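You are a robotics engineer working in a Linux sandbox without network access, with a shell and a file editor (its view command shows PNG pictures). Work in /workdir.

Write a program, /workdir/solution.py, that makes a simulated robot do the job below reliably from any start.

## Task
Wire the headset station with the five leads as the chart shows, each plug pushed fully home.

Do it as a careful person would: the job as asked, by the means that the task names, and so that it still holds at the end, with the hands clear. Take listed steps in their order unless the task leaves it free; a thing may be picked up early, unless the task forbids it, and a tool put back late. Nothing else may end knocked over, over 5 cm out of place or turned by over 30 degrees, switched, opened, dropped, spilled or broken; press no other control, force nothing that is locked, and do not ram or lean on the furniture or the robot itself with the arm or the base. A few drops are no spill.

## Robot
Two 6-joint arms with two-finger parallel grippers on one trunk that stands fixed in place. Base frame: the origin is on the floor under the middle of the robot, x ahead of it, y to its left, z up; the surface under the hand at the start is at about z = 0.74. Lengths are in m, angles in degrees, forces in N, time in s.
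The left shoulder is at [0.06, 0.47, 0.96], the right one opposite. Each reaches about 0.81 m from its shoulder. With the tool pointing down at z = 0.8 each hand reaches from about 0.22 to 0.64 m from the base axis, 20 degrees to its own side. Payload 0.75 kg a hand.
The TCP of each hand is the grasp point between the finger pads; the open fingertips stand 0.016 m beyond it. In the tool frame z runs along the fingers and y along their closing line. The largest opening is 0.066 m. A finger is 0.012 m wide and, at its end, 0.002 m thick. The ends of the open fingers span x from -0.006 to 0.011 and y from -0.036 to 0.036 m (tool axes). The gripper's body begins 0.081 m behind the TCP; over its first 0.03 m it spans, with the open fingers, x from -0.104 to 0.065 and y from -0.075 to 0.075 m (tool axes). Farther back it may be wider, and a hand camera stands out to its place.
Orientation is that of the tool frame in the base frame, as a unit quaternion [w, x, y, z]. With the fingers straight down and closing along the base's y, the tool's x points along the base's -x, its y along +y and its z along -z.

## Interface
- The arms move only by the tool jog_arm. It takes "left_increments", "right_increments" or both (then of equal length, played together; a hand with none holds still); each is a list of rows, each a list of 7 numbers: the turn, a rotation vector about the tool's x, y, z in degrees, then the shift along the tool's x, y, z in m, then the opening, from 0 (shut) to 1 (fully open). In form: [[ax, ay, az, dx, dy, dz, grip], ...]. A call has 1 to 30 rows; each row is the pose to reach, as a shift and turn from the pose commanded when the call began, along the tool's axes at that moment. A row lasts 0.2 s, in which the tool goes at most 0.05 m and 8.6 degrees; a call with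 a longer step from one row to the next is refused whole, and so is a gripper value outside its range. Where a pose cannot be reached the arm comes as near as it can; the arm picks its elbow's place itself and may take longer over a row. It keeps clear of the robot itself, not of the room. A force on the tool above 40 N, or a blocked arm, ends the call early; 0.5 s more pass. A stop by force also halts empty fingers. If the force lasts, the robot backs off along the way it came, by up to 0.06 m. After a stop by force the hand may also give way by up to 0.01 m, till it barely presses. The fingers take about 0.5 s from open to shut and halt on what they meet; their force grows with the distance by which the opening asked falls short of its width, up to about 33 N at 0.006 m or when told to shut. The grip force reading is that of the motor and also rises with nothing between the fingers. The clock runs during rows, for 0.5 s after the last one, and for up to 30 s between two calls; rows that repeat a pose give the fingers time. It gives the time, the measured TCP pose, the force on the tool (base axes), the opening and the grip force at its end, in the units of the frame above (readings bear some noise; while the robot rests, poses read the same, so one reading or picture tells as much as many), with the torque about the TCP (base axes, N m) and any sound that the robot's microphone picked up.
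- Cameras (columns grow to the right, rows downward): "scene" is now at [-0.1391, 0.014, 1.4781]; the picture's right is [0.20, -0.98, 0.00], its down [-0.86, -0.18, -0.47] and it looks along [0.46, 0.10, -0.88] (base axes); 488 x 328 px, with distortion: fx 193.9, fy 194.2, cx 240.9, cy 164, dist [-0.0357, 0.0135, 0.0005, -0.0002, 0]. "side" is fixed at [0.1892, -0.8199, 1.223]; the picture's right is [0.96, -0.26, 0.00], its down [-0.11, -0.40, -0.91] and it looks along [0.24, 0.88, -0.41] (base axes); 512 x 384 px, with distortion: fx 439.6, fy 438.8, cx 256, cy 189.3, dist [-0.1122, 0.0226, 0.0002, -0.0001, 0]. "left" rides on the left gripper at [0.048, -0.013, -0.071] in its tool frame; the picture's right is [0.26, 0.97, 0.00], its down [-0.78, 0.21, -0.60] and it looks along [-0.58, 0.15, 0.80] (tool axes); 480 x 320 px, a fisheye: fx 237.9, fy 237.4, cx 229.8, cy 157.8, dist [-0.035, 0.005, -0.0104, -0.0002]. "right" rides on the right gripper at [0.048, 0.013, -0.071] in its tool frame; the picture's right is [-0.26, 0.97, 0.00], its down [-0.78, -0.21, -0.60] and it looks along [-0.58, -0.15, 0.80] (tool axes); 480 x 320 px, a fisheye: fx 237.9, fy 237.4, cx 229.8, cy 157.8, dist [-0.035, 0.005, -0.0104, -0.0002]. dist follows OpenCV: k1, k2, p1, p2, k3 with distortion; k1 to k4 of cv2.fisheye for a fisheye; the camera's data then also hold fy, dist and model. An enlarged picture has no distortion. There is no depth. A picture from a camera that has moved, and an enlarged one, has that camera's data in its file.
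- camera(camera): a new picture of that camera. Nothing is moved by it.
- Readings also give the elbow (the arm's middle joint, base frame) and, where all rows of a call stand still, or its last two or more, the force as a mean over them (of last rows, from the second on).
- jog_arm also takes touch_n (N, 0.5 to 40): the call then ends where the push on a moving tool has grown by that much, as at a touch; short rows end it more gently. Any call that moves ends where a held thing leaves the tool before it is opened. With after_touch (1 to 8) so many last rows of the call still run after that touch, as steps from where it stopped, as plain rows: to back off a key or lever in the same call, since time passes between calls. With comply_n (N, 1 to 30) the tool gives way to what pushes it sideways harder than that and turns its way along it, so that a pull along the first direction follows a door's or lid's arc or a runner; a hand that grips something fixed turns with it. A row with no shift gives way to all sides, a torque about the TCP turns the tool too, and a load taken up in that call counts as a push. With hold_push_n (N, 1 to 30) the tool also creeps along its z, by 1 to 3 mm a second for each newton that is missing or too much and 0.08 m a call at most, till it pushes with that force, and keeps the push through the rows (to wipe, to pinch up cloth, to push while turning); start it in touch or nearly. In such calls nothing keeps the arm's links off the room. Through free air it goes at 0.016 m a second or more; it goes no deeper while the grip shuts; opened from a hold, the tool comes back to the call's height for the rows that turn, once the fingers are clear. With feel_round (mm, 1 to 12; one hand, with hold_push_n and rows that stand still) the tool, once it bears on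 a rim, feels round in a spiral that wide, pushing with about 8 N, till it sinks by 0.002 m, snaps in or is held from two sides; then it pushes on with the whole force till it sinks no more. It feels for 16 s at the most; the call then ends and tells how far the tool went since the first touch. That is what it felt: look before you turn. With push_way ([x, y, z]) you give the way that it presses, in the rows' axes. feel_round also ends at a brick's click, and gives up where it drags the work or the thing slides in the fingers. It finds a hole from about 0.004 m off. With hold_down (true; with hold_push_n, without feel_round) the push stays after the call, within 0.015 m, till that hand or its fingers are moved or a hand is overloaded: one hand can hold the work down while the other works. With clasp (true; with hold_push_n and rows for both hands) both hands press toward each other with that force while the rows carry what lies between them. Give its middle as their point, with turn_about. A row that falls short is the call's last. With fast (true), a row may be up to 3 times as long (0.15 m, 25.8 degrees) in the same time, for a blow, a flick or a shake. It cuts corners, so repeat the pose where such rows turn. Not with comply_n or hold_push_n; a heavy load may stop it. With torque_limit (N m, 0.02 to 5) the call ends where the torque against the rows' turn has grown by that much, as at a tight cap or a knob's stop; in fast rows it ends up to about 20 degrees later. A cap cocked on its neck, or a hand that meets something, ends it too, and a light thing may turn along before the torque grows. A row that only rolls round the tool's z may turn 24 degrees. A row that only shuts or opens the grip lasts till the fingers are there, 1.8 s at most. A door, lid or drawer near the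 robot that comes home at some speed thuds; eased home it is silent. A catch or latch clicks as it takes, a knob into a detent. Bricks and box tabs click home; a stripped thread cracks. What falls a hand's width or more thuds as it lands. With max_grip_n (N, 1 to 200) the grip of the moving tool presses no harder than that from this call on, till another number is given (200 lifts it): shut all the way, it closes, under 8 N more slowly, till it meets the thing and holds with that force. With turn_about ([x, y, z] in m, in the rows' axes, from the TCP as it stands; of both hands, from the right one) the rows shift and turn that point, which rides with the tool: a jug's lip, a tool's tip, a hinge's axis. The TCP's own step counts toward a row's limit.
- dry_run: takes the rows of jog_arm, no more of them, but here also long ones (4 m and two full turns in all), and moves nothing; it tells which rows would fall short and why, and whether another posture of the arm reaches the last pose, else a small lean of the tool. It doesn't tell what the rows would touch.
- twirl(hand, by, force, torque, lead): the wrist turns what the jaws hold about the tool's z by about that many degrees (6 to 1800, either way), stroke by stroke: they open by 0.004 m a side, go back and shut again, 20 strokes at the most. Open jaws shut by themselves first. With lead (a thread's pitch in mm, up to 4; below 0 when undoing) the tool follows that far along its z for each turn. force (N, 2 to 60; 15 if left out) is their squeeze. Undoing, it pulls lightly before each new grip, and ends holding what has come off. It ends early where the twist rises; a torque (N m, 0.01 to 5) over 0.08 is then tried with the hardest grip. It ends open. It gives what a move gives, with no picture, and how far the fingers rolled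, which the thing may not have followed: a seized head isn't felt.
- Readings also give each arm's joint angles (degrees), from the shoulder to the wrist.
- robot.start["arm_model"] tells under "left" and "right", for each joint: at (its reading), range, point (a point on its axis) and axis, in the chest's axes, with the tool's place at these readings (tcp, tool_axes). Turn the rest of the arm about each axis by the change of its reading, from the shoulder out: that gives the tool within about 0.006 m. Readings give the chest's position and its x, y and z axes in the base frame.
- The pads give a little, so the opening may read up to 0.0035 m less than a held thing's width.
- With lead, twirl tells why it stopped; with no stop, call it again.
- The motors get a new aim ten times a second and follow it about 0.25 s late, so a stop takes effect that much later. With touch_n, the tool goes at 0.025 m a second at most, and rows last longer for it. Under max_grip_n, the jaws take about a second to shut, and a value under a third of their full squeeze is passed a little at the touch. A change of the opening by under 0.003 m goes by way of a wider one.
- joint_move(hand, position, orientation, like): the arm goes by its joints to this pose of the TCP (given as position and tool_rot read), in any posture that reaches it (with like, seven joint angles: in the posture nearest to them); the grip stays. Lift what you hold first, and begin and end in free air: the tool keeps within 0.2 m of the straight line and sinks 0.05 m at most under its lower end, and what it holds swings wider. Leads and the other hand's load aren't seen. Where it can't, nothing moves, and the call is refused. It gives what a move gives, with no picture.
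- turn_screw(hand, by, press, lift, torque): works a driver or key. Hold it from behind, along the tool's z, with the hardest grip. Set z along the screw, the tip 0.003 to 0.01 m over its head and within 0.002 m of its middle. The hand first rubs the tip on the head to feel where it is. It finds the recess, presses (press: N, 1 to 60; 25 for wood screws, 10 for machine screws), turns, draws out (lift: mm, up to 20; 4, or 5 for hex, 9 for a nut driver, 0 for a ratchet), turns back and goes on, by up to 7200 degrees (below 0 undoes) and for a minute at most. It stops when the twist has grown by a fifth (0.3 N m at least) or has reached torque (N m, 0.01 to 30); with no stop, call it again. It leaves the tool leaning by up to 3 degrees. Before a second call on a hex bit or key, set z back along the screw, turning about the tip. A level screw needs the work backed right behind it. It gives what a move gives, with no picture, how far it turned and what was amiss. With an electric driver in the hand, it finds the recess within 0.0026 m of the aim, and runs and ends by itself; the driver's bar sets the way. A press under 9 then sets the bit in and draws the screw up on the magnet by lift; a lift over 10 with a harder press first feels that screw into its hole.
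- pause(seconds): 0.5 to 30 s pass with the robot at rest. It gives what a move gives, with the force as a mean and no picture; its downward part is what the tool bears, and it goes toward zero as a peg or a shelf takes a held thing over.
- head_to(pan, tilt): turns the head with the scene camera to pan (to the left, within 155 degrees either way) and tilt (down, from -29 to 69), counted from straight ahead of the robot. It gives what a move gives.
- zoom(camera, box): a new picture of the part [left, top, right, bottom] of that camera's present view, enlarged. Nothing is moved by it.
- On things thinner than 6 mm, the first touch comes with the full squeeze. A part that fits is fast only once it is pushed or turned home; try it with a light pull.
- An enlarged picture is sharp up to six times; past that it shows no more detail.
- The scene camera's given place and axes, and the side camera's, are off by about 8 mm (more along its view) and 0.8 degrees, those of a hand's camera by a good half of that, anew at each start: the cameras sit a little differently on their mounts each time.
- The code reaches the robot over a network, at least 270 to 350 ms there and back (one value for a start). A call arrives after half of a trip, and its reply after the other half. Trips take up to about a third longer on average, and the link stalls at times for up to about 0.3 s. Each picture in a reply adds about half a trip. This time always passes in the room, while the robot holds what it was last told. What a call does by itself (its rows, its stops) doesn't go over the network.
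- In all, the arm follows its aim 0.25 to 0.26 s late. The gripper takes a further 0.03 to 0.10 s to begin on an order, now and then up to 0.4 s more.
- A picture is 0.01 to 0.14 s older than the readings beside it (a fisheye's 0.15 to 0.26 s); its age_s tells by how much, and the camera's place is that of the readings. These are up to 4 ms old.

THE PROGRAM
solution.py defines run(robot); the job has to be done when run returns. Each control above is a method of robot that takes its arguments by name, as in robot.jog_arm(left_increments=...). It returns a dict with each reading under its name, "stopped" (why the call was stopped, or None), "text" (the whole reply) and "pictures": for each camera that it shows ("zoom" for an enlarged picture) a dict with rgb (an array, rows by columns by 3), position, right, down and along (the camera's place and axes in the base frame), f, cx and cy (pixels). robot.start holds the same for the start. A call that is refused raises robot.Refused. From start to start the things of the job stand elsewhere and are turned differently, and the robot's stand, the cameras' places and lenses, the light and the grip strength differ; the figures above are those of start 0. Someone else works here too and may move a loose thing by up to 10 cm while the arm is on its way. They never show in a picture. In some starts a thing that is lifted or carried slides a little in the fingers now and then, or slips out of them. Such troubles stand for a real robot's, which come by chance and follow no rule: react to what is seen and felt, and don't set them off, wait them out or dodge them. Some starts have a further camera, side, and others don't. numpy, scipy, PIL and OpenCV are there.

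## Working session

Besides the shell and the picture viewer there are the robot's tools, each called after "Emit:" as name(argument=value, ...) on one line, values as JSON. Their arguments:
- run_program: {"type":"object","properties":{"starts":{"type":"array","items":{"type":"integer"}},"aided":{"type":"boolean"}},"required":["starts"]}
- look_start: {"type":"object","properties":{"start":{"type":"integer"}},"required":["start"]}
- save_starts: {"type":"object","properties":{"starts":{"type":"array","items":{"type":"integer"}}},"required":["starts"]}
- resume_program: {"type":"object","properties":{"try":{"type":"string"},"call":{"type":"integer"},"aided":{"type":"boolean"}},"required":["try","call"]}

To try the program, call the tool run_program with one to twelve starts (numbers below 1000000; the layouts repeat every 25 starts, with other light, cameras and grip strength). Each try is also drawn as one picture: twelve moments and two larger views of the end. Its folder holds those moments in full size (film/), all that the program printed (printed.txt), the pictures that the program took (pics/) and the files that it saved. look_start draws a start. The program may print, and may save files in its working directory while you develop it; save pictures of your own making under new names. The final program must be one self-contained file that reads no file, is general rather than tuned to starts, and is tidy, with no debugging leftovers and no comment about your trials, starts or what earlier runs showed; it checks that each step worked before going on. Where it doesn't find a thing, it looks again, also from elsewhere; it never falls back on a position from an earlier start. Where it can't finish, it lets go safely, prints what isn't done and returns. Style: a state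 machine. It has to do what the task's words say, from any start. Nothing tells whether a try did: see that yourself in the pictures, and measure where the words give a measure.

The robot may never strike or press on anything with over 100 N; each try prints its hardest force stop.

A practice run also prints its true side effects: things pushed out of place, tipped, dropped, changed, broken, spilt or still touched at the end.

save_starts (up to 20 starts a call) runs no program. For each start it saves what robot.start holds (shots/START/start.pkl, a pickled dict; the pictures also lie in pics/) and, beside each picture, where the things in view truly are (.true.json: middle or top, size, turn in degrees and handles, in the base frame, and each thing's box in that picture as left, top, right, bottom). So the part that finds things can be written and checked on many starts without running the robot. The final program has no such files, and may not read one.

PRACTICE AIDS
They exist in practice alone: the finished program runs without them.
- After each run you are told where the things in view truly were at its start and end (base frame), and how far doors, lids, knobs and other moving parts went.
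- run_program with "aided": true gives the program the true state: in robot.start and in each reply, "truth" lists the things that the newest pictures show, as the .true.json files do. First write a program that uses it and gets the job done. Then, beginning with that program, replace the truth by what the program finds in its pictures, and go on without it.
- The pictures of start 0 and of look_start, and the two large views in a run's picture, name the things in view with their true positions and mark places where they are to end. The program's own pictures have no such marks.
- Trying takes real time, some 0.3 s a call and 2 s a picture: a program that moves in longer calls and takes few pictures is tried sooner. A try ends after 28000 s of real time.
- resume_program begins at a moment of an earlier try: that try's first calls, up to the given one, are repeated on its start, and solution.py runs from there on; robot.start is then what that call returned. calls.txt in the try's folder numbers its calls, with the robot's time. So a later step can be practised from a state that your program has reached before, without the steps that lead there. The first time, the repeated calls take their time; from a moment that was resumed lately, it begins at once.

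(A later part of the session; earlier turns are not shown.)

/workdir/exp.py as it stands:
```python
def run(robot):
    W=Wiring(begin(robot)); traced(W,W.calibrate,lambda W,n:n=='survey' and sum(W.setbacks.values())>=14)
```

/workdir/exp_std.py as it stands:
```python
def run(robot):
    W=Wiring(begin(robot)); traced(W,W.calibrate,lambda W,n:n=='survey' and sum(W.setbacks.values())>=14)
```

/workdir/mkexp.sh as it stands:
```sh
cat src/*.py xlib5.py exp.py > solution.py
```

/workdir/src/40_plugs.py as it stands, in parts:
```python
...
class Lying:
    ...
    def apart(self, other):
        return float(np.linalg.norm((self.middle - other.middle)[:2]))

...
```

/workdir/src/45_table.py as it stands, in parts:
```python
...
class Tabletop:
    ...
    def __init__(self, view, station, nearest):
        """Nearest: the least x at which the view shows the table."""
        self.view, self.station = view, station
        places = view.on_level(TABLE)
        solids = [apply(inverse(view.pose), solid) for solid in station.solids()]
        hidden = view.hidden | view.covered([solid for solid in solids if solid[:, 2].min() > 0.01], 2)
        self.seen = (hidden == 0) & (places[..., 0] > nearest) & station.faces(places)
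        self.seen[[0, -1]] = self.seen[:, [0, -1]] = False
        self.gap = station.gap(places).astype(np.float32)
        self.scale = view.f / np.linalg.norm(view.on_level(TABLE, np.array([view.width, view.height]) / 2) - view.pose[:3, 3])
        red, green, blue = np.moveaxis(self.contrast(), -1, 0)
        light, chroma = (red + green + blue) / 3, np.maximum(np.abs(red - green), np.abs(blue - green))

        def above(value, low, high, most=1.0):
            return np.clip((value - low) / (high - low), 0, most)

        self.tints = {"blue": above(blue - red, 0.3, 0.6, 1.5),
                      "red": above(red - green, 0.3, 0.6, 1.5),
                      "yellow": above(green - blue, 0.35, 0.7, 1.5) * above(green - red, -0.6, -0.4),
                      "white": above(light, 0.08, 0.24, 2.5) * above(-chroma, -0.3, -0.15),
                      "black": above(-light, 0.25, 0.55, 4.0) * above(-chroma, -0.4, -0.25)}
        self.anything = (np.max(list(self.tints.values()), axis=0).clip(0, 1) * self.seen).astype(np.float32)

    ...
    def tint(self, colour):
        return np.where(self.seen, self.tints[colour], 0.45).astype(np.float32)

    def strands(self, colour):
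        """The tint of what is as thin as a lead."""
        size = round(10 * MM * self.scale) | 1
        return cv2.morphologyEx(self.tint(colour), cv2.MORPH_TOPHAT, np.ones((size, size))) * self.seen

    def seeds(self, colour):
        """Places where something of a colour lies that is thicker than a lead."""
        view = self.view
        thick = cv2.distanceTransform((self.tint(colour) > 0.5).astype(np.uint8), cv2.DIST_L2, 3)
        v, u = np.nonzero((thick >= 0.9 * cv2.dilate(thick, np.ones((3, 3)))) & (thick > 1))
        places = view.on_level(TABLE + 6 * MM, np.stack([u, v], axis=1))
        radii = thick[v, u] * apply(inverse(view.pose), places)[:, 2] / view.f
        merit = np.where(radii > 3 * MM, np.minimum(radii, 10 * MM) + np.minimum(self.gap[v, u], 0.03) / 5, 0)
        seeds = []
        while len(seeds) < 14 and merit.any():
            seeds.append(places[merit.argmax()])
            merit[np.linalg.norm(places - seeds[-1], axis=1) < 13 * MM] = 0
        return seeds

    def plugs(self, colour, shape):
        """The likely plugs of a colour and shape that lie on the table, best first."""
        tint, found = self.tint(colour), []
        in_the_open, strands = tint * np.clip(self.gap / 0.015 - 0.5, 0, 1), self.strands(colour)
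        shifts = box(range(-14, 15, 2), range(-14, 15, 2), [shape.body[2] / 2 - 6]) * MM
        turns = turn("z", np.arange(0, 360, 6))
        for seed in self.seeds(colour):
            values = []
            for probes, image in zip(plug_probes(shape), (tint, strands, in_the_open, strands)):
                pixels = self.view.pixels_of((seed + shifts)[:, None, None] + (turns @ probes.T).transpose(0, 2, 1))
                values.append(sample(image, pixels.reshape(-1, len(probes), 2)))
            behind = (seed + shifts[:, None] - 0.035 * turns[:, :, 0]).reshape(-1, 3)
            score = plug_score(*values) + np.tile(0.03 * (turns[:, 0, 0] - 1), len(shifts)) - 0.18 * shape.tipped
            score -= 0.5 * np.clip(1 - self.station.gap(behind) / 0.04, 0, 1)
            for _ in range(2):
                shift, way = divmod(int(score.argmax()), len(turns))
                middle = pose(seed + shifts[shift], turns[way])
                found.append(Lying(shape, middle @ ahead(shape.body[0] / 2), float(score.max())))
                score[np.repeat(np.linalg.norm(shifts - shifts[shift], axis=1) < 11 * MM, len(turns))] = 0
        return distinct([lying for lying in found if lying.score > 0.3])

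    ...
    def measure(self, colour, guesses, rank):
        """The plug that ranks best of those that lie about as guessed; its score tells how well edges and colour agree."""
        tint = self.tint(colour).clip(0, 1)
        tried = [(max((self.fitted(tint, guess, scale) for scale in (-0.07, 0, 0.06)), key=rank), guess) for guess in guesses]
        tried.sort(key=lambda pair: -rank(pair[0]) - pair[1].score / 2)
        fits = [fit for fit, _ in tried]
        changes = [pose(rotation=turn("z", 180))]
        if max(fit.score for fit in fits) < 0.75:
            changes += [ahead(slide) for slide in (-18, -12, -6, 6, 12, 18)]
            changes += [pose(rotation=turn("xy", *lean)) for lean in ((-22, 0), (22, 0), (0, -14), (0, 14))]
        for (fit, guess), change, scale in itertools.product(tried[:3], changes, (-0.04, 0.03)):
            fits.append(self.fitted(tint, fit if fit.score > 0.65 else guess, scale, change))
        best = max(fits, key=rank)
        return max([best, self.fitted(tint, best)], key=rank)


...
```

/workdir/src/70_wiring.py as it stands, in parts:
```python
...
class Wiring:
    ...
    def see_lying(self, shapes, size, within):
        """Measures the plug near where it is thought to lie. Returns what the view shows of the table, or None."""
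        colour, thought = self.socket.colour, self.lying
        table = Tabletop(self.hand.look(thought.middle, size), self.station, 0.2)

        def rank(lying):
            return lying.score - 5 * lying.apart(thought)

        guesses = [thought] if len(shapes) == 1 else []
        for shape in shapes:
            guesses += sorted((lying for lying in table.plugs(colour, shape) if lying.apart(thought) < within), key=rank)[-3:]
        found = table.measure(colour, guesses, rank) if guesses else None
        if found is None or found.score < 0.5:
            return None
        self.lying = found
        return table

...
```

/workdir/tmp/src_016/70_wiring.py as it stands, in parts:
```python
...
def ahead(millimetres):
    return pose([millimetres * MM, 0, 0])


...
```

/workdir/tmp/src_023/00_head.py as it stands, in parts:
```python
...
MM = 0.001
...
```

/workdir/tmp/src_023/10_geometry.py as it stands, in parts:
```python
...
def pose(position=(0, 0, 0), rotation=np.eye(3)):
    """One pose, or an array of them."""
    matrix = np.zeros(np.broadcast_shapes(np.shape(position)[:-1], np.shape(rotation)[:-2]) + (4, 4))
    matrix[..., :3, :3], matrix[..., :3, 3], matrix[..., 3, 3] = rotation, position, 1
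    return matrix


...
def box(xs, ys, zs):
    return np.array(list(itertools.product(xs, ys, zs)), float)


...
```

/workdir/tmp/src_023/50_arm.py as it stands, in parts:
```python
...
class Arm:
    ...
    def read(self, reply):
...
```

View /workdir/tmp/m.png

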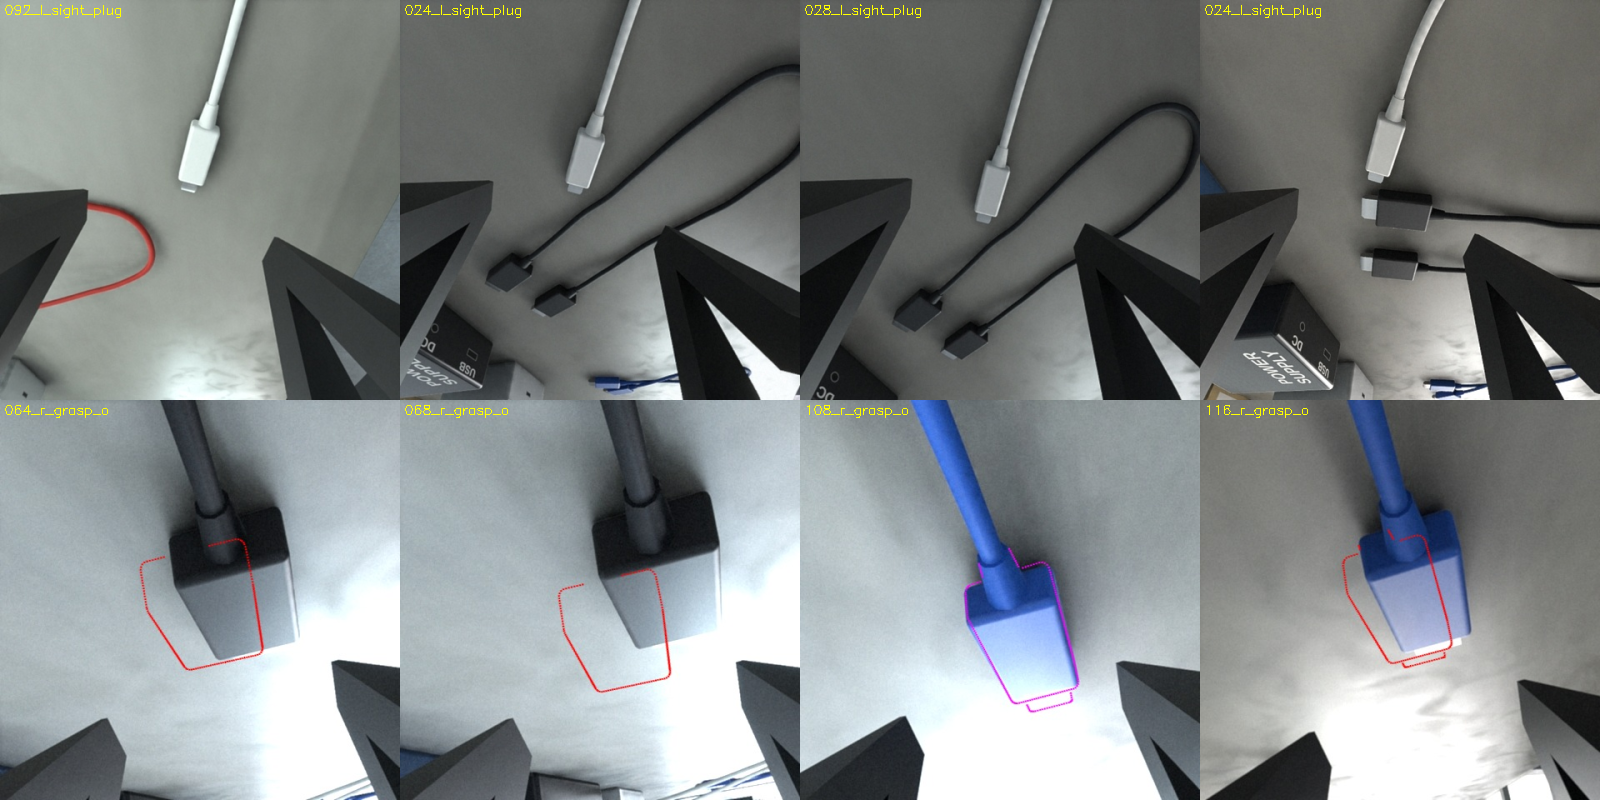

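```bash
cd /workdir && python3 - <<'EOF'
import re
p='src/45_table.py'; s=open(p).read()
s=s.replace('''                      "white": above(light, 0.08, 0.24, 2.5) * above(-chroma, -0.3, -0.15),''','''                      "white": above(np.minimum(light, self.narrow(light, 45)), 0.08, 0.24, 2.5) * above(-chroma, -0.3, -0.15),''')
s=s.replace('''    def strands(self, colour):
        """The tint of what is as thin as a lead."""
        size = round(10 * MM * self.scale) | 1
        return cv2.morphologyEx(self.tint(colour), cv2.MORPH_TOPHAT, np.ones((size, size))) * self.seen

    def seeds(self, colour):
        """Places where something of a colour lies that is thicker than a lead."""''','''    def narrow(self, image, millimetres):
        """What stands out in an image and is no wider than that, unlike shade or a lamp's glare."""
        size = round(millimetres * MM * self.scale) | 1
        return cv2.morphologyEx(image, cv2.MORPH_TOPHAT, np.ones((size, size)))

    def strands(self, colour):
        """The tint of what is as thin as a lead."""
        return self.narrow(self.tint(colour), 10) * self.seen

    def seeds(self, colour, near):
        """Places where something of a colour lies that is thicker than a lead; those near a place, if given, come first."""''')
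s=s.replace('''        seeds = []
        while len(seeds)''','''        if near is not None:
            merit /= 1 + np.linalg.norm(places - near, axis=1) / 0.05
        seeds = []
        while len(seeds)''')
s=s.replace('def plugs(self, colour, shape):','def plugs(self, colour, shape, near=None):').replace('for seed in self.seeds(colour):','for seed in self.seeds(colour, near):')
s=s.replace('''            changes += [ahead(slide) for slide in (-18, -12, -6, 6, 12, 18)]''','''            changes += [pose(shift) for shift in np.vstack([box(range(-18, 19, 6), [0], [0]), box((-9, 0, 9), (-10, -5, 5, 10), [0])]) * MM]''')
open(p,'w').write(s)
p='src/70_wiring.py'; s=open(p).read()
s=s.replace('''            guesses += sorted((lying for lying in table.plugs(colour, shape) if lying.apart(thought) < within), key=rank)[-3:]''','''            likely = table.plugs(colour, shape, thought.middle)
            guesses += sorted((lying for lying in likely if lying.apart(thought) < within), key=rank)[-3:]''')
open(p,'w').write(s)
EOF
export OMP_NUM_THREADS=1 OPENBLAS_NUM_THREADS=1; time python3 tmp/ev4.py '025*,023*' b
```

```text
025_start10/v/064_r_grasp black OK HDMI 0.64 [-7.  2. -6.] -2 1.1s
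025_start10/v/068_r_grasp black OK HDMI 0.62 [-9.  1. -6.] -2 1.7s
025_start11/v/052_l_grasp black OK HDMI 0.56 [6. 6. 0.] 2 2.1s
025_start11/v/064_r_grasp black OK HDMI 0.64 [-3.  5. -0.] -1 2.3s
025_start11/v/096_r_grasp white OK USB-A 0.64 [3. 0. 1.] -0 2.5s
025_start15/v/025_l_grasp white NO USB-C 1.00 [-65.  69.  -3.] -116 1.3s
025_start4/v/156_r_sight_plug black NO HDMI 1.00 [999. 999. 999.] 999 1.1s
025_start4/v/159_r_sight_plug black OK HDMI 0.52 [999. 999. 999.] 999 2.2s
025_start4/v/160_r_sight_plug black NO HDMI 1.00 [999. 999. 999.] 999 0.3s
025_start4/v/163_r_sight_plug black NO HDMI* 1.00 [999. 999. 999.] 999 1.0s
025_start4/v/170_r_sight_plug black NO HDMI* 1.00 [999. 999. 999.] 999 1.6s
025_start4/v/173_r_sight_plug black NO HDMI* 1.00 [999. 999. 999.] 999 1.2s
025_start4/v/187_r_sight_plug black NO HDMI* 1.00 [999. 999. 999.] 999 1.5s
023_start14/v/054_r_grasp black OK HDMI 0.63 [12.  0.  6.] -7 3.2s
023_start2/v/082_l_grasp black OK HDMI 0.64 [  4. -15.  -0.] -7 2.6s
023_start2/v/123_l_grasp black OK HDMI 0.64 [  6. -10.  -1.] -7 2.8s
023_start7/v/061_l_sight_plug black NO HDMI 1.00 [ 26. 143.   1.] 112 0.1s
023_start7/v/074_l_sight_plug black NO HDMI 1.00 [ 20. 149.   1.] 106 0.1s
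023_start7/v/102_l_sight_plug black OK HDMI 0.61 [2. 6. 4.] 4 4.6s
023_start7/v/103_l_grasp black OK HDMI 0.57 [ 4. -5. -3.] 16 2.8s
023_start7/v/120_r_sight_plug black NO HDMI* 1.00 [-189.  -63.    5.] 10 1.2s
023_start7/v/130_l_sight_plug black NO HDMI* 1.00 [-149.  -78.    5.] -104 0.8s
023_start7/v/140_l_sight_plug black NO HDMI* 1.00 [-15.  32.   5.] 16 3.2s
425 no 12 mean t 1.1
real	4m8.244s
user	7m22.898s
sys	0m22.798s
```

```bash
cd /workdir && export OMP_NUM_THREADS=1 OPENBLAS_NUM_THREADS=1; (time python3 tmp/ev2.py '025*' white) > tmp/a.txt 2>&1 & (python3 tmp/ev2.py '023*,021*' white) > tmp/b.txt 2>&1; wait; cat tmp/a.txt tmp/b.txt; cp -r src tmp/src_026; cp exp_std.py exp.py; sh mkexp.sh
```

```text
OK  025_start11/v/038_s_survey white (374 -79 66 0.64 d3) (429 -214 60 0.40 d3) true [(372, -81), (428, -217)]
OK  025_start11/v/043_s_survey white (359 -131 60 0.61 d4) (392 -215 78 0.53 d10) true [(356, -134), (388, -225)]
OK  025_start11/v/049_s_survey white (342 -180 60 0.62 d7) (418 -253 48 0.54 d6) true [(338, -185), (416, -259)]
OK  025_start11/v/089_s_survey white (323 34 72 0.67 d4) (404 -264 -48 0.47 d5) true [(320, 32), (400, -267)]
OK  025_start11/v/104_s_survey white (359 35 -72 0.47 d8) true [(356, 43)]
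OK  025_start12/v/056_s_survey white (368 79 -72 0.57 d12) true [(371, 90)]
26 bad 0 low 6

real	1m9.685s
user	1m3.533s
sys	0m5.790s
BAD 021_start3/v/113_s_survey white (481 407 0 0.70 d1000) true []
BAD 021_start3/v/140_l_search white *(473 400 0 0.44 d1000) true []
BAD 021_start5/v/186_s_survey white (471 355 0 0.72 d1000) true []
BAD 021_start5/v/197_l_search white (479 378 0 0.70 d1000) true []
OK  021_start6/v/084_s_survey white (414 146 -72 0.59 d5) true [(416, 150)]
BAD 021_start6/v/140_s_survey white (530 408 12 0.65 d1000) true []
BAD 021_start6/v/148_l_search white (533 410 6 0.46 d1000) true []
27 bad 6 low 1
```

Emit:
run_program(starts=[16,17,18,19,20,21,22,23], aided=true)

```text
start 16: the program ran to its end; ended at 1177 s after 454 calls; force stops 0; side effects: none; picture: runs/026_start16/film.png
truly, at the start (base frame, m): white lead middle [0.371, 0.108, 0.743]; white plug middle [0.473, 0.094, 0.744], turned -111.0 degrees; white plug middle [0.458, 0.048, 0.745], turned -111.0 degrees; red lead middle [0.266, -0.098, 0.743]; red plug middle [0.367, -0.071, 0.746], turned -88.0 degrees; red plug middle [0.369, -0.119, 0.746], turned -88.0 degrees; black lead middle [0.353, 0.241, 0.743]; black plug middle [0.462, 0.291, 0.745], turned -77.0 degrees; black plug middle [0.473, 0.244, 0.745], turned -77.0 degrees; blue lead middle [0.308, 0.418, 0.743]; blue plug middle [0.411, 0.44, 0.745], turned -91.0 degrees; blue plug middle [0.41, 0.392, 0.745], turned -91.0 degrees; yellow lead middle [0.29, 0.006, 0.743]; yellow plug middle [0.388, 0.045, 0.746], turned -81.0 degrees; yellow plug middle [0.395, -0.003, 0.746], turned -81.0 degrees
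truly, at the end (base frame, m): white lead middle [0.421, 0.397, 0.756]; white plug middle [0.519, 0.455, 0.768], turned -89.0 degrees; white plug middle [0.518, 0.341, 0.768], turned -90.0 degrees; red lead middle [0.42, 0.241, 0.757]; red plug middle [0.52, 0.289, 0.769], turned -90.0 degrees; red plug middle [0.52, 0.19, 0.769], turned -90.0 degrees; black lead middle [0.413, 0.04, 0.754]; black plug middle [0.519, 0.14, 0.768], turned -89.0 degrees; black plug middle [0.519, -0.06, 0.768], turned -90.0 degrees; blue lead middle [0.419, 0.042, 0.755]; blue plug middle [0.518, 0.09, 0.769], turned -90.0 degrees; blue plug middle [0.519, -0.008, 0.767], turned -90.0 degrees; yellow lead middle [0.424, -0.169, 0.755]; yellow plug middle [0.523, -0.112, 0.768], turned -90.0 degrees; yellow plug middle [0.522, -0.229, 0.768], turned -93.0 degrees
blue lead, mini computer USB: the fingers don't get down beside the plug

start 17: the program ran to its end; ended at 1091 s after 415 calls; force stops 0; side effects: none; picture: runs/026_start17/film.png
truly, at the start (base frame, m): white lead middle [0.304, 0.069, 0.743]; white plug middle [0.406, 0.08, 0.744], turned -97.0 degrees; white plug middle [0.403, 0.032, 0.745], turned -97.0 degrees; red lead middle [0.31, -0.194, 0.743]; red plug middle [0.415, -0.196, 0.746], turned -104.0 degrees; red plug middle [0.404, -0.243, 0.746], turned -104.0 degrees; black lead middle [0.292, 0.257, 0.743]; black plug middle [0.408, 0.229, 0.745], turned -115.0 degrees; black plug middle [0.387, 0.186, 0.745], turned -115.0 degrees; blue lead middle [0.33, 0.404, 0.743]; blue plug middle [0.432, 0.38, 0.745], turned -116.0 degrees; blue plug middle [0.411, 0.337, 0.745], turned -116.0 degrees; yellow lead middle [0.265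, -0.078, 0.743]; yellow plug middle [0.37, -0.092, 0.746], turned -111.0 degrees; yellow plug middle [0.352, -0.137, 0.746], turned -111.0 degrees
truly, at the end (base frame, m): white lead middle [0.37, 0.294, 0.757]; white plug middle [0.469, 0.353, 0.768], turned -83.0 degrees; white plug middle [0.468, 0.241, 0.769], turned -90.0 degrees; red lead middle [0.37, 0.138, 0.76]; red plug middle [0.47, 0.09, 0.769], turned 89.0 degrees; red plug middle [0.469, 0.189, 0.769], turned 90.0 degrees; black lead middle [0.379, -0.058, 0.76]; black plug middle [0.469, -0.16, 0.768], turned -91.0 degrees; black plug middle [0.469, 0.04, 0.768], turned -89.0 degrees; blue lead middle [0.369, -0.056, 0.755]; blue plug middle [0.469, -0.01, 0.768], turned -90.0 degrees; blue plug middle [0.469, -0.108, 0.769], turned -91.0 degrees; yellow lead middle [0.374, -0.271, 0.755]; yellow plug middle [0.473, -0.212, 0.768], turned -89.0 degrees; yellow plug middle [0.473, -0.33, 0.768], turned -90.0 degrees

start 18: the program ran to its end; ended at 1199 s after 457 calls; force stops 0; side effects: none; picture: runs/026_start18/film.png
truly, at the start (base frame, m): white lead middle [0.344, 0.017, 0.743]; white plug middle [0.441, 0.05, 0.744], turned -85.0 degrees; white plug middle [0.448, 0.002, 0.745], turned -85.0 degrees; red lead middle [0.334, -0.299, 0.743]; red plug middle [0.433, -0.266, 0.746], turned -85.0 degrees; red plug middle [0.437, -0.314, 0.746], turned -85.0 degrees; black lead middle [0.324, 0.212, 0.743]; black plug middle [0.433, 0.165, 0.745], turned -125.0 degrees; black plug middle [0.406, 0.126, 0.745], turned -125.0 degrees; blue lead middle [0.347, 0.31, 0.743]; blue plug middle [0.452, 0.316, 0.745], turned -100.0 degrees; blue plug middle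 [0.444, 0.268, 0.745], turned -100.0 degrees; yellow lead middle [0.326, -0.072, 0.743]; yellow plug middle [0.428, -0.048, 0.746], turned -90.0 degrees; yellow plug middle [0.428, -0.096, 0.746], turned -90.0 degrees
truly, at the end (base frame, m): white lead middle [0.421, 0.295, 0.756]; white plug middle [0.519, 0.353, 0.768], turned -85.0 degrees; white plug middle [0.519, 0.241, 0.769], turned -90.0 degrees; red lead middle [0.428, 0.141, 0.759]; red plug middle [0.519, 0.09, 0.769], turned -90.0 degrees; red plug middle [0.52, 0.189, 0.768], turned -90.0 degrees; black lead middle [0.413, -0.06, 0.754]; black plug middle [0.519, 0.04, 0.768], turned -89.0 degrees; black plug middle [0.519, -0.16, 0.768], turned -91.0 degrees; blue lead middle [0.431, -0.074, 0.759]; blue plug middle [0.519, -0.108, 0.768], turned -91.0 degrees; blue plug middle [0.518, -0.012, 0.768], turned -85.0 degrees; yellow lead middle [0.423, -0.271, 0.755]; yellow plug middle [0.522, -0.212, 0.768], turned -90.0 degrees; yellow plug middle [0.522, -0.33, 0.768], turned -90.0 degrees

start 19: the program ran to its end; ended at 1051 s after 397 calls; force stops 0; side effects: none; picture: runs/026_start19/film.png
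truly, at the start (base frame, m): white lead middle [0.324, 0.133, 0.743]; white plug middle [0.423, 0.16, 0.744], turned -88.0 degrees; white plug middle [0.428, 0.113, 0.745], turned -88.0 degrees; red lead middle [0.388, -0.313, 0.743]; red plug middle [0.472, -0.25, 0.746], turned -67.0 degrees; red plug middle [0.491, -0.294, 0.746], turned -67.0 degrees; black lead middle [0.307, 0.257, 0.743]; black plug middle [0.43, 0.248, 0.745], turned -126.0 degrees; black plug middle [0.402, 0.209, 0.745], turned -126.0 degrees; blue lead middle [0.25, 0.311, 0.742]; blue plug middle [0.343, 0.361, 0.745], turned -75.0 degrees; blue plug middle [0.355, 0.314, 0.745], turned -75.0 degrees; yellow lead middle [0.374, -0.022, 0.743]; yellow plug middle [0.471, -0.062, 0.746], turned -126.0 degrees; yellow plug middle [0.443, -0.101, 0.746], turned -126.0 degrees
truly, at the end (base frame, m): white lead middle [0.421, 0.348, 0.756]; white plug middle [0.519, 0.404, 0.768], turned -88.0 degrees; white plug middle [0.518, 0.291, 0.769], turned -90.0 degrees; red lead middle [0.42, 0.19, 0.757]; red plug middle [0.52, 0.239, 0.769], turned -89.0 degrees; red plug middle [0.52, 0.14, 0.769], turned -90.0 degrees; black lead middle [0.415, -0.02, 0.757]; black plug middle [0.519, 0.09, 0.769], turned -90.0 degrees; black plug middle [0.519, -0.11, 0.769], turned -91.0 degrees; blue lead middle [0.419, -0.008, 0.756]; blue plug middle [0.518, 0.04, 0.769], turned -90.0 degrees; blue plug middle [0.519, -0.058, 0.768], turned -90.0 degrees; yellow lead middle [0.423, -0.221, 0.755]; yellow plug middle [0.522, -0.162, 0.768], turned -90.0 degrees; yellow plug middle [0.522, -0.28, 0.768], turned -90.0 degrees
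black lead, mini computer VIDEO: the fingers have not shut on the plug alone

start 20: the program ran to its end; ended at 1133 s after 433 calls; force stops 0; side effects: none; picture: runs/026_start20/film.png
truly, at the start (base frame, m): white lead middle [0.344, 0.141, 0.743]; white plug middle [0.437, 0.098, 0.744], turned -129.0 degrees; white plug middle [0.409, 0.058, 0.745], turned -129.0 degrees; red lead middle [0.286, -0.191, 0.743]; red plug middle [0.372, -0.131, 0.746], turned -69.0 degrees; red plug middle [0.39, -0.176, 0.746], turned -69.0 degrees; black lead middle [0.349, 0.25, 0.743]; black plug middle [0.458, 0.298, 0.745], turned -78.0 degrees; black plug middle [0.468, 0.251, 0.745], turned -78.0 degrees; blue lead middle [0.379, 0.42, 0.743]; blue plug middle [0.481, 0.443, 0.745], turned -90.0 degrees; blue plug middle [0.481, 0.395, 0.745], turned -90.0 degrees; yellow lead middle [0.405, -0.07, 0.743]; yellow plug middle [0.497, -0.018, 0.746], turned -74.0 degrees; yellow plug middle [0.51, -0.065, 0.746], turned -74.0 degrees
truly, at the end (base frame, m): white lead middle [0.42, 0.396, 0.757]; white plug middle [0.518, 0.453, 0.768], turned -84.0 degrees; white plug middle [0.517, 0.341, 0.769], turned -91.0 degrees; red lead middle [0.42, 0.241, 0.756]; red plug middle [0.52, 0.289, 0.768], turned -90.0 degrees; red plug middle [0.52, 0.19, 0.769], turned -91.0 degrees; black lead middle [0.412, 0.039, 0.755]; black plug middle [0.518, 0.139, 0.768], turned -87.0 degrees; black plug middle [0.519, -0.059, 0.769], turned -91.0 degrees; blue lead middle [0.428, 0.042, 0.756]; blue plug middle [0.518, -0.008, 0.768], turned -90.0 degrees; blue plug middle [0.518, 0.089, 0.769], turned -88.0 degrees; yellow lead middle [0.424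, -0.172, 0.755]; yellow plug middle [0.523, -0.112, 0.768], turned -90.0 degrees; yellow plug middle [0.522, -0.23, 0.768], turned -90.0 degrees

start 21: the program ran to its end; ended at 1095 s after 422 calls; force stops 0; side effects: none; picture: runs/026_start21/film.png
truly, at the start (base frame, m): white lead middle [0.289, -0.033, 0.743]; white plug middle [0.371, 0.029, 0.744], turned -66.0 degrees; white plug middle [0.393, -0.013, 0.745], turned -66.0 degrees; red lead middle [0.335, -0.308, 0.743]; red plug middle [0.432, -0.267, 0.746], turned -80.0 degrees; red plug middle [0.44, -0.315, 0.746], turned -80.0 degrees; black lead middle [0.323, 0.169, 0.743]; black plug middle [0.442, 0.181, 0.745], turned -96.0 degrees; black plug middle [0.436, 0.133, 0.745], turned -96.0 degrees; blue lead middle [0.258, 0.235, 0.743]; blue plug middle [0.347, 0.291, 0.745], turned -71.0 degrees; blue plug middle [0.363, 0.246, 0.745], turned -71.0 degrees; yellow lead middle [0.295, -0.161, 0.743]; yellow plug middle [0.399, -0.142, 0.746], turned -93.0 degrees; yellow plug middle [0.396, -0.19, 0.746], turned -93.0 degrees
truly, at the end (base frame, m): white lead middle [0.37, 0.297, 0.756]; white plug middle [0.469, 0.354, 0.768], turned -87.0 degrees; white plug middle [0.468, 0.241, 0.769], turned -90.0 degrees; red lead middle [0.378, 0.14, 0.758]; red plug middle [0.47, 0.09, 0.769], turned -91.0 degrees; red plug middle [0.469, 0.189, 0.769], turned -90.0 degrees; black lead middle [0.362, -0.059, 0.755]; black plug middle [0.469, 0.04, 0.768], turned -89.0 degrees; black plug middle [0.468, -0.159, 0.768], turned -92.0 degrees; blue lead middle [0.375, -0.059, 0.756]; blue plug middle [0.468, -0.108, 0.768], turned -90.0 degrees; blue plug middle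 [0.469, -0.01, 0.768], turned -90.0 degrees; yellow lead middle [0.374, -0.271, 0.756]; yellow plug middle [0.472, -0.212, 0.768], turned -89.0 degrees; yellow plug middle [0.472, -0.33, 0.768], turned -90.0 degrees

start 22: the program ran to its end; ended at 1173 s after 434 calls; force stops 0; side effects: none; picture: runs/026_start22/film.png
truly, at the start (base frame, m): white lead middle [0.379, 0.052, 0.743]; white plug middle [0.464, 0.108, 0.744], turned -74.0 degrees; white plug middle [0.484, 0.064, 0.745], turned -70.0 degrees; red lead middle [0.295, -0.175, 0.743]; red plug middle [0.394, -0.141, 0.746], turned -84.0 degrees; red plug middle [0.399, -0.189, 0.746], turned -84.0 degrees; black lead middle [0.276, 0.272, 0.743]; black plug middle [0.388, 0.232, 0.745], turned -121.0 degrees; black plug middle [0.363, 0.191, 0.745], turned -121.0 degrees; blue lead middle [0.358, 0.425, 0.743]; blue plug middle [0.44, 0.491, 0.745], turned -64.0 degrees; blue plug middle [0.461, 0.448, 0.745], turned -64.0 degrees; yellow lead middle [0.349, 0.003, 0.745]; yellow plug middle [0.452, 0.012, 0.747], turned -100.0 degrees; yellow plug middle [0.447, -0.044, 0.746], turned -105.0 degrees
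truly, at the end (base frame, m): white lead middle [0.421, 0.397, 0.757]; white plug middle [0.519, 0.454, 0.768], turned -89.0 degrees; white plug middle [0.519, 0.341, 0.769], turned -90.0 degrees; red lead middle [0.42, 0.24, 0.757]; red plug middle [0.519, 0.289, 0.769], turned -90.0 degrees; red plug middle [0.52, 0.19, 0.769], turned -90.0 degrees; black lead middle [0.43, 0.038, 0.756]; black plug middle [0.519, -0.06, 0.768], turned -91.0 degrees; black plug middle [0.518, 0.138, 0.769], turned -85.0 degrees; blue lead middle [0.428, 0.042, 0.758]; blue plug middle [0.519, -0.008, 0.769], turned -90.0 degrees; blue plug middle [0.519, 0.09, 0.769], turned -89.0 degrees; yellow lead middle [0.423, -0.168, 0.755]; yellow plug middle [0.523, -0.112, 0.769], turned -89.0 degrees; yellow plug middle [0.522, -0.229, 0.768], turned -92.0 degrees

start 23: the program ran to its end; ended at 1362 s after 513 calls; force stops 0; side effects: none; picture: runs/026_start23/film.png
truly, at the start (base frame, m): white lead middle [0.329, 0.082, 0.744]; white plug middle [0.418, 0.038, 0.744], turned -130.0 degrees; white plug middle [0.395, -0.003, 0.745], turned -132.0 degrees; red lead middle [0.3, -0.281, 0.743]; red plug middle [0.376, -0.209, 0.746], turned -60.0 degrees; red plug middle [0.4, -0.251, 0.746], turned -60.0 degrees; black lead middle [0.282, 0.159, 0.743]; black plug middle [0.365, 0.244, 0.745], turned -56.0 degrees; black plug middle [0.392, 0.204, 0.746], turned -55.0 degrees; blue lead middle [0.26, 0.344, 0.743]; blue plug middle [0.365, 0.348, 0.745], turned -101.0 degrees; blue plug middle [0.355, 0.301, 0.745], turned -101.0 degrees; yellow lead middle [0.339, -0.168, 0.743]; yellow plug middle [0.406, -0.087, 0.746], turned -53.0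 degrees; yellow plug middle [0.435, -0.125, 0.746], turned -52.0 degrees; wiring chart middle [0.734, -0.001, 0.873], turned -87.0 degrees
truly, at the end (base frame, m): white lead middle [0.42, 0.144, 0.755]; white plug middle [0.462, -0.025, 0.744], turned 28.0 degrees; white plug middle [0.468, 0.289, 0.768], turned -85.0 degrees; red lead middle [0.378, 0.19, 0.759]; red plug middle [0.469, 0.14, 0.769], turned -91.0 degrees; red plug middle [0.469, 0.239, 0.769], turned -90.0 degrees; black lead middle [0.417, 0.035, 0.754]; black plug middle [0.469, -0.109, 0.768], turned -93.0 degrees; black plug middle [0.469, 0.089, 0.768], turned -88.0 degrees; blue lead middle [0.378, -0.009, 0.757]; blue plug middle [0.467, -0.058, 0.769], turned -90.0 degrees; blue plug middle [0.468, 0.04, 0.768], turned -89.0 degrees; yellow lead middle [0.373, -0.221, 0.755]; yellow plug middle [0.472, -0.162, 0.768], turned -90.0 degrees; yellow plug middle [0.472, -0.28, 0.768], turned -89.0 degrees
black lead, mini computer VIDEO: the fingers don't get down beside the plug
black lead, mini computer VIDEO: the fingers don't get down beside the plug
black lead, link unit VIDEO: the fingers have not shut on the plug alone
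```

```bash
cd /workdir; python3 summ.py 026 -b | cut -c1-260 | head -60; grep -n "white\|pop\|snap\|!!\|gap " runs/026_start23/out.txt | cut -c1-220 | head -120
```

```text
== runs/026_start16
74: white charger INPUT l 15 0.55 0.36 lying [489 77 747] -21 | x p OK
345: blue mini USB l 27 0.75 2.52 spot [ 345 -115] lying [330 302 744] -69 |
 !! blue mini computer USB: the fingers don't get down beside the plug
404: blue mini USB l 42 0.75 1.58 lying [329 -91 744] -90 | p OK g#111:0.96:-0.3 g#112:0.97:0.1 g#113:0.96:-0.2 g#114:0.97:0.1 g#115:0.79:-0.7 g#116:0.95:0.2 g#118:0.95:0.2 g#119:0.76:-0.4 g#120:0.93:0.4 g#121:0.95:0.7
END 454 1176.6 956.3805561065674
== runs/026_start17
370: red link DC l 27 0.55 1.18 lying [ 307 -108 746] -103 | p OK g#103:0.96:0.5 g#104:0.95:-0.3 g#105:0.96:-0.0 g#106:0.96:-0.6 g#107:0.82:-0.8 g#108:0.95:-0.4 g#109:0.95:-0.1 g#110:0.76:-0.7 g#111:0.94:0.4 g#112:0.95:-0.3
END 415 1091.2 927.6279582977295
== runs/026_start18
414: blue mini USB r 42 0.55 1.80 lying [271 181 740] 110 | p OK g#115:0.96:0.3 g#116:0.95:-0.5 g#117:0.96:0.1 g#118:0.97:0.1 g#119:0.77:-0.9 g#120:0.94:0.8 g#121:0.95:-0.2 g#122:0.77:-0.6 g#123:0.93:0.7 g#124:0.93:0.2
END 457 1198.9 977.7001550197601
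== runs/026_start19
229: black mini VIDEO l 9 1.65 2.38 spot [360 -85] lying [433 214 744] -3 |
 !! black mini computer VIDEO: the fingers have not shut on the plug alone
357: red link DC l 21 0.55 0.47 lying [357 23 744] -89 | p OK g#103:0.96:-0.0 g#104:0.95:0.4 g#105:0.97:-0.6 g#106:0.97:-0.5 g#107:0.85:-0.9 g#108:0.95:0.4 g#109:0.95:-0.1 g#110:0.85:-0.2 g#111:0.94:0.9 g#112:0.94:0.2
END 397 1051.1 854.5048222541809
== runs/026_start20
251: black mini VIDEO r 21 0.55 0.14 lying [386 -84 744] -69 | p p OK
389: blue mini USB l 42 0.75 0.70 lying [331 -40 743] -118 | p OK g#109:0.96:0.7 g#110:0.95:0.8 g#111:0.97:-0.1 g#112:0.97:-0.2 g#113:0.94:-0.3 g#114:0.95:0.9 g#115:0.95:0.5 g#116:0.85:-0.2 g#117:0.94:0.2 g#118:0.95:-0.2
END 433 1133.0 926.6552183628082
== runs/026_start21
379: blue link USB r 27 0.55 1.31 lying [300 64 741] 95 | p OK g#107:0.96:-0.1 g#108:0.95:0.3 g#109:0.96:0.1 g#110:0.97:-0.6 g#111:0.74:-0.9 g#112:0.95:-0.4 g#113:0.95:0.8 g#114:0.83:0.4 g#115:0.93:1.0 g#116:0.94:-0.0
END 422 1094.4 909.2846112251282
== runs/026_start22
391: blue mini USB l 39 0.75 1.72 lying [334 -46 740] -109 | p OK g#111:0.96:-0.1 g#112:0.95:-0.5 g#113:0.96:0.5 g#114:0.97:-0.6 g#115:0.81:-0.1 g#116:0.95:-0.5 g#117:0.96:-0.5 g#118:0.80:-0.9 g#119:0.94:0.2 g#120:0.94:0.5
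END 434 1173.2 949.3784399032593
== runs/026_start23
97: black link VIDEO l 6 0.55 0.96 spot [330 155] lying [447 400 742] 18 WAY white | down POP g#32:0.60:None g#33:0.61:1.8
224: black mini VIDEO l 9 0.55 3.16 spot [345 -55] lying [329 180 742] -89 |
 !! black mini computer VIDEO: the fingers don't get down beside the plug
236: black mini VIDEO l 27 0.75 3.16 spot [405 -85] lying [340 180 741] -89 |
 !! black mini computer VIDEO: the fingers don't get down beside the plug
266: black link VIDEO l 15 0.55 1.37 lying [333 83 749] -89 |
 !! black link unit VIDEO: the fingers have not shut on the plug alone
473: blue mini USB r 15 0.55 0.36 lying [371 -83 743 ] -80 | p OK g#133:0.95:0.5 g#134:0.96:0.4 g#135:0.96:0.1 g#136:0.92:-0.6 g#137:0.95:0.4 g#138:0.95:1.1 g#139:0.85:-0.2 g#140:0.95:1.3 g#141:0.96:-0.0
END 513 1361.6 1121.5172283649445
12:     loose white USB-C(418 36 -42 0.89) USB-A(394 -5 -42 0.89)
17:     order ('white', 'yellow', 'black', 'red', 'blue')
18:[24 t55 r48] sight_socket blue lead, link unit USB Hold(side='left', tilt=0, back=0.55) cost 1.57 spot [405. 455.] lying [375.5 343.9 744.9] -6 WAY white
21:[26 t67 r53] grasp blue lead, link unit USB Hold(side='left', tilt=0, back=0.55) cost 1.19 spot [405. 455.] lying [388.3 344.2 743.9] -12 WAY white
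34:     loose white USB-C(418 36 -42 0.88) USB-A(394 -5 -42 0.88)
39:     order ('white', 'yellow', 'black', 'red', 'blue')
40:[39 t97 r88] sight_socket blue lead, mini computer USB Hold(side='left', tilt=0, back=0.55) cost 1.34 spot [405. 500.] lying [369.6 291.9 744.9] -30 WAY white
43:[41 t109 r93] grasp blue lead, mini computer USB Hold(side='left', tilt=0, back=0.55) cost 1.33 spot [405. 500.] lying [379.5 292.5 743. ] -29 WAY white
56:     loose white USB-C(418 36 -42 0.89) USB-A(394 -5 -42 0.88)
61:     order ('white', 'yellow', 'black', 'red', 'blue')
62:[54 t139 r140] sight_socket white lead, charger INPUT Hold(side='left', tilt=15, back=0.55) cost 0.63 spot None lying [428.6  26.2 744.4] -42
65:     lying 20 OK USB-C 0.91 [439.3  26.6 742.5   0.    0.  -39.7] true white plug d[ 9.8 -1.9 -1.5] yaw 0 tilt 90 | USB-C:0.99>0.91
66:[58 t159 r150] grasp white lead, charger INPUT Hold(side='left', tilt=15, back=0.55) cost 0.00 spot None lying [439.3  26.6 742.5] -40
68:     lying 21 OK USB-C 0.85 [436.4  26.4 742.6   0.    0.  -39.9] true white plug d[ 6.9 -1.9 -1.4] yaw 0 tilt 90 | USB-C:0.99>0.85
82:   >> 73 jog_arm None ['heard: snap']
87:     loose white USB-A(357 166 -78 0.74)
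92:     order ('yellow', 'black', 'white', 'red', 'blue')
93:[79 t209 r198] sight_socket black lead, mini computer VIDEO Hold(side='left', tilt=6, back=0.55) cost 1.08 spot [405. 230.] lying [450.8 349.5 745.6] -30 WAY white
96:[81 t220 r205] grasp black lead, mini computer VIDEO Hold(side='left', tilt=6, back=0.36) cost 1.93 spot [405. 230.] lying [463.  351.5 743.4] -13 WAY white
110:     loose white USB-A(376 143 -66 0.78)
115:     order ('yellow', 'black', 'white', 'red', 'blue')
116:[95 t256 r241] sight_socket black lead, link unit VIDEO Hold(side='left', tilt=3, back=1.27) cost 1.88 spot [330. 155.] lying [418.9 392.4 750.5] 24 TIPPED WAY white
119:[97 t268 r249] grasp black lead, link unit VIDEO Hold(side='left', tilt=6, back=0.55) cost 0.96 spot [330. 155.] lying [447.2 400.6 742.7] 18 WAY white
128:   >> 105 jog_arm None ['heard: pop']
135:     gap 32 USB-C 0.60 79 [-4.6  0.7 -0.1  0.1  0.2  2.5] None
137:     gap 33 USB-C 0.61 77 [-1.8  0.2  0.  -0.1  0.   1.3] 1.7694682961277157
141:     loose white USB-A(361 139 0 0.90)
146:     order ('white', 'yellow', 'black', 'red', 'blue')
147:[115 t313 r299] sight_socket white lead, power supply USB Hold(side='left', tilt=12, back=0.75) cost 0.96 spot None lying [376.8 139.1 744.9] 0
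150:     lying 37 OK USB-A 0.88 [387.6 142.8 745.1   0.    0.    1.7] true white plug d[9.6 1.3 0.1] yaw 1 tilt 90 | USB-A:1.00>0.88
151:[119 t330 r311] grasp white lead, power supply USB Hold(side='left', tilt=15, back=0.55) cost 0.00 spot None lying [387.6 142.8 745.1] 2
153:     lying 38 OK USB-A 0.85 [386.  142.1 744.8   0.    0.    1.3] true white plug d[ 7.9  0.7 -0.2] yaw 0 tilt 90 | USB-A:1.00>0.85
168:   >> 135 jog_arm None ['heard: snap']
241:   >> 191 jog_arm None ['heard: snap']
271:   >> 216 jog_arm None ['heard: snap']
290:!! black lead, mini computer VIDEO: the fingers don't get down beside the plug
308:!! black lead, mini computer VIDEO: the fingers don't get down beside the plug
347:!! black lead, link unit VIDEO: the fingers have not shut on the plug alone
374:   >> 293 jog_arm None ['heard: snap']
405:   >> 325 jog_arm None ['heard: snap']
454:   >> 370 jog_arm None ['heard: snap']
484:   >> 400 jog_arm None ['heard: snap']
532:   >> 447 jog_arm None ['heard: snap']
579:   >> 489 jog_arm None ['heard: snap']
585:     gap 133 USB-A 0.95 148 [-0.5 -0.4  0.2 -1.1 -0.3  5. ] 0.512111852673941
588:     gap 134 barrel 0.96 122 [-0.4 -0.1  1.   0.2 -1.6  0.4] 0.4079394532503222
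591:     gap 135 barrel 0.96 117 [-0.1 -0.   0.8 -0.1 -1.8 -1. ] 0.06691300512261245
594:     gap 136 HDMI 0.92 156 [ 0.6 -0.1  0.8 -0.2 -3.8  2.3] -0.5969294337033887
597:     gap 137 USB-A 0.95 144 [-0.4  0.2 -0.1 -0.1  0.4  1.4] 0.382565872184909
600:     gap 138 USB-A 0.95 138 [-1.1  0.2 -0.3  0.5  1.9  0.1] 1.0549039360130823
603:     gap 139 HDMI 0.85 143 [ 0.2  0.7  0.9  1.1 -1.8 -2.2] -0.2239281634123791
606:     gap 140 RJ45 0.95 137 [-1.3  0.3  0.5  0.4 -0.3  0.1] 1.3371002999660042
609:     gap 141 RJ45 0.96 136 [ 0.  -0.3 -0.8 -0.1  1.6  0.2] -0.04664027773132462
```

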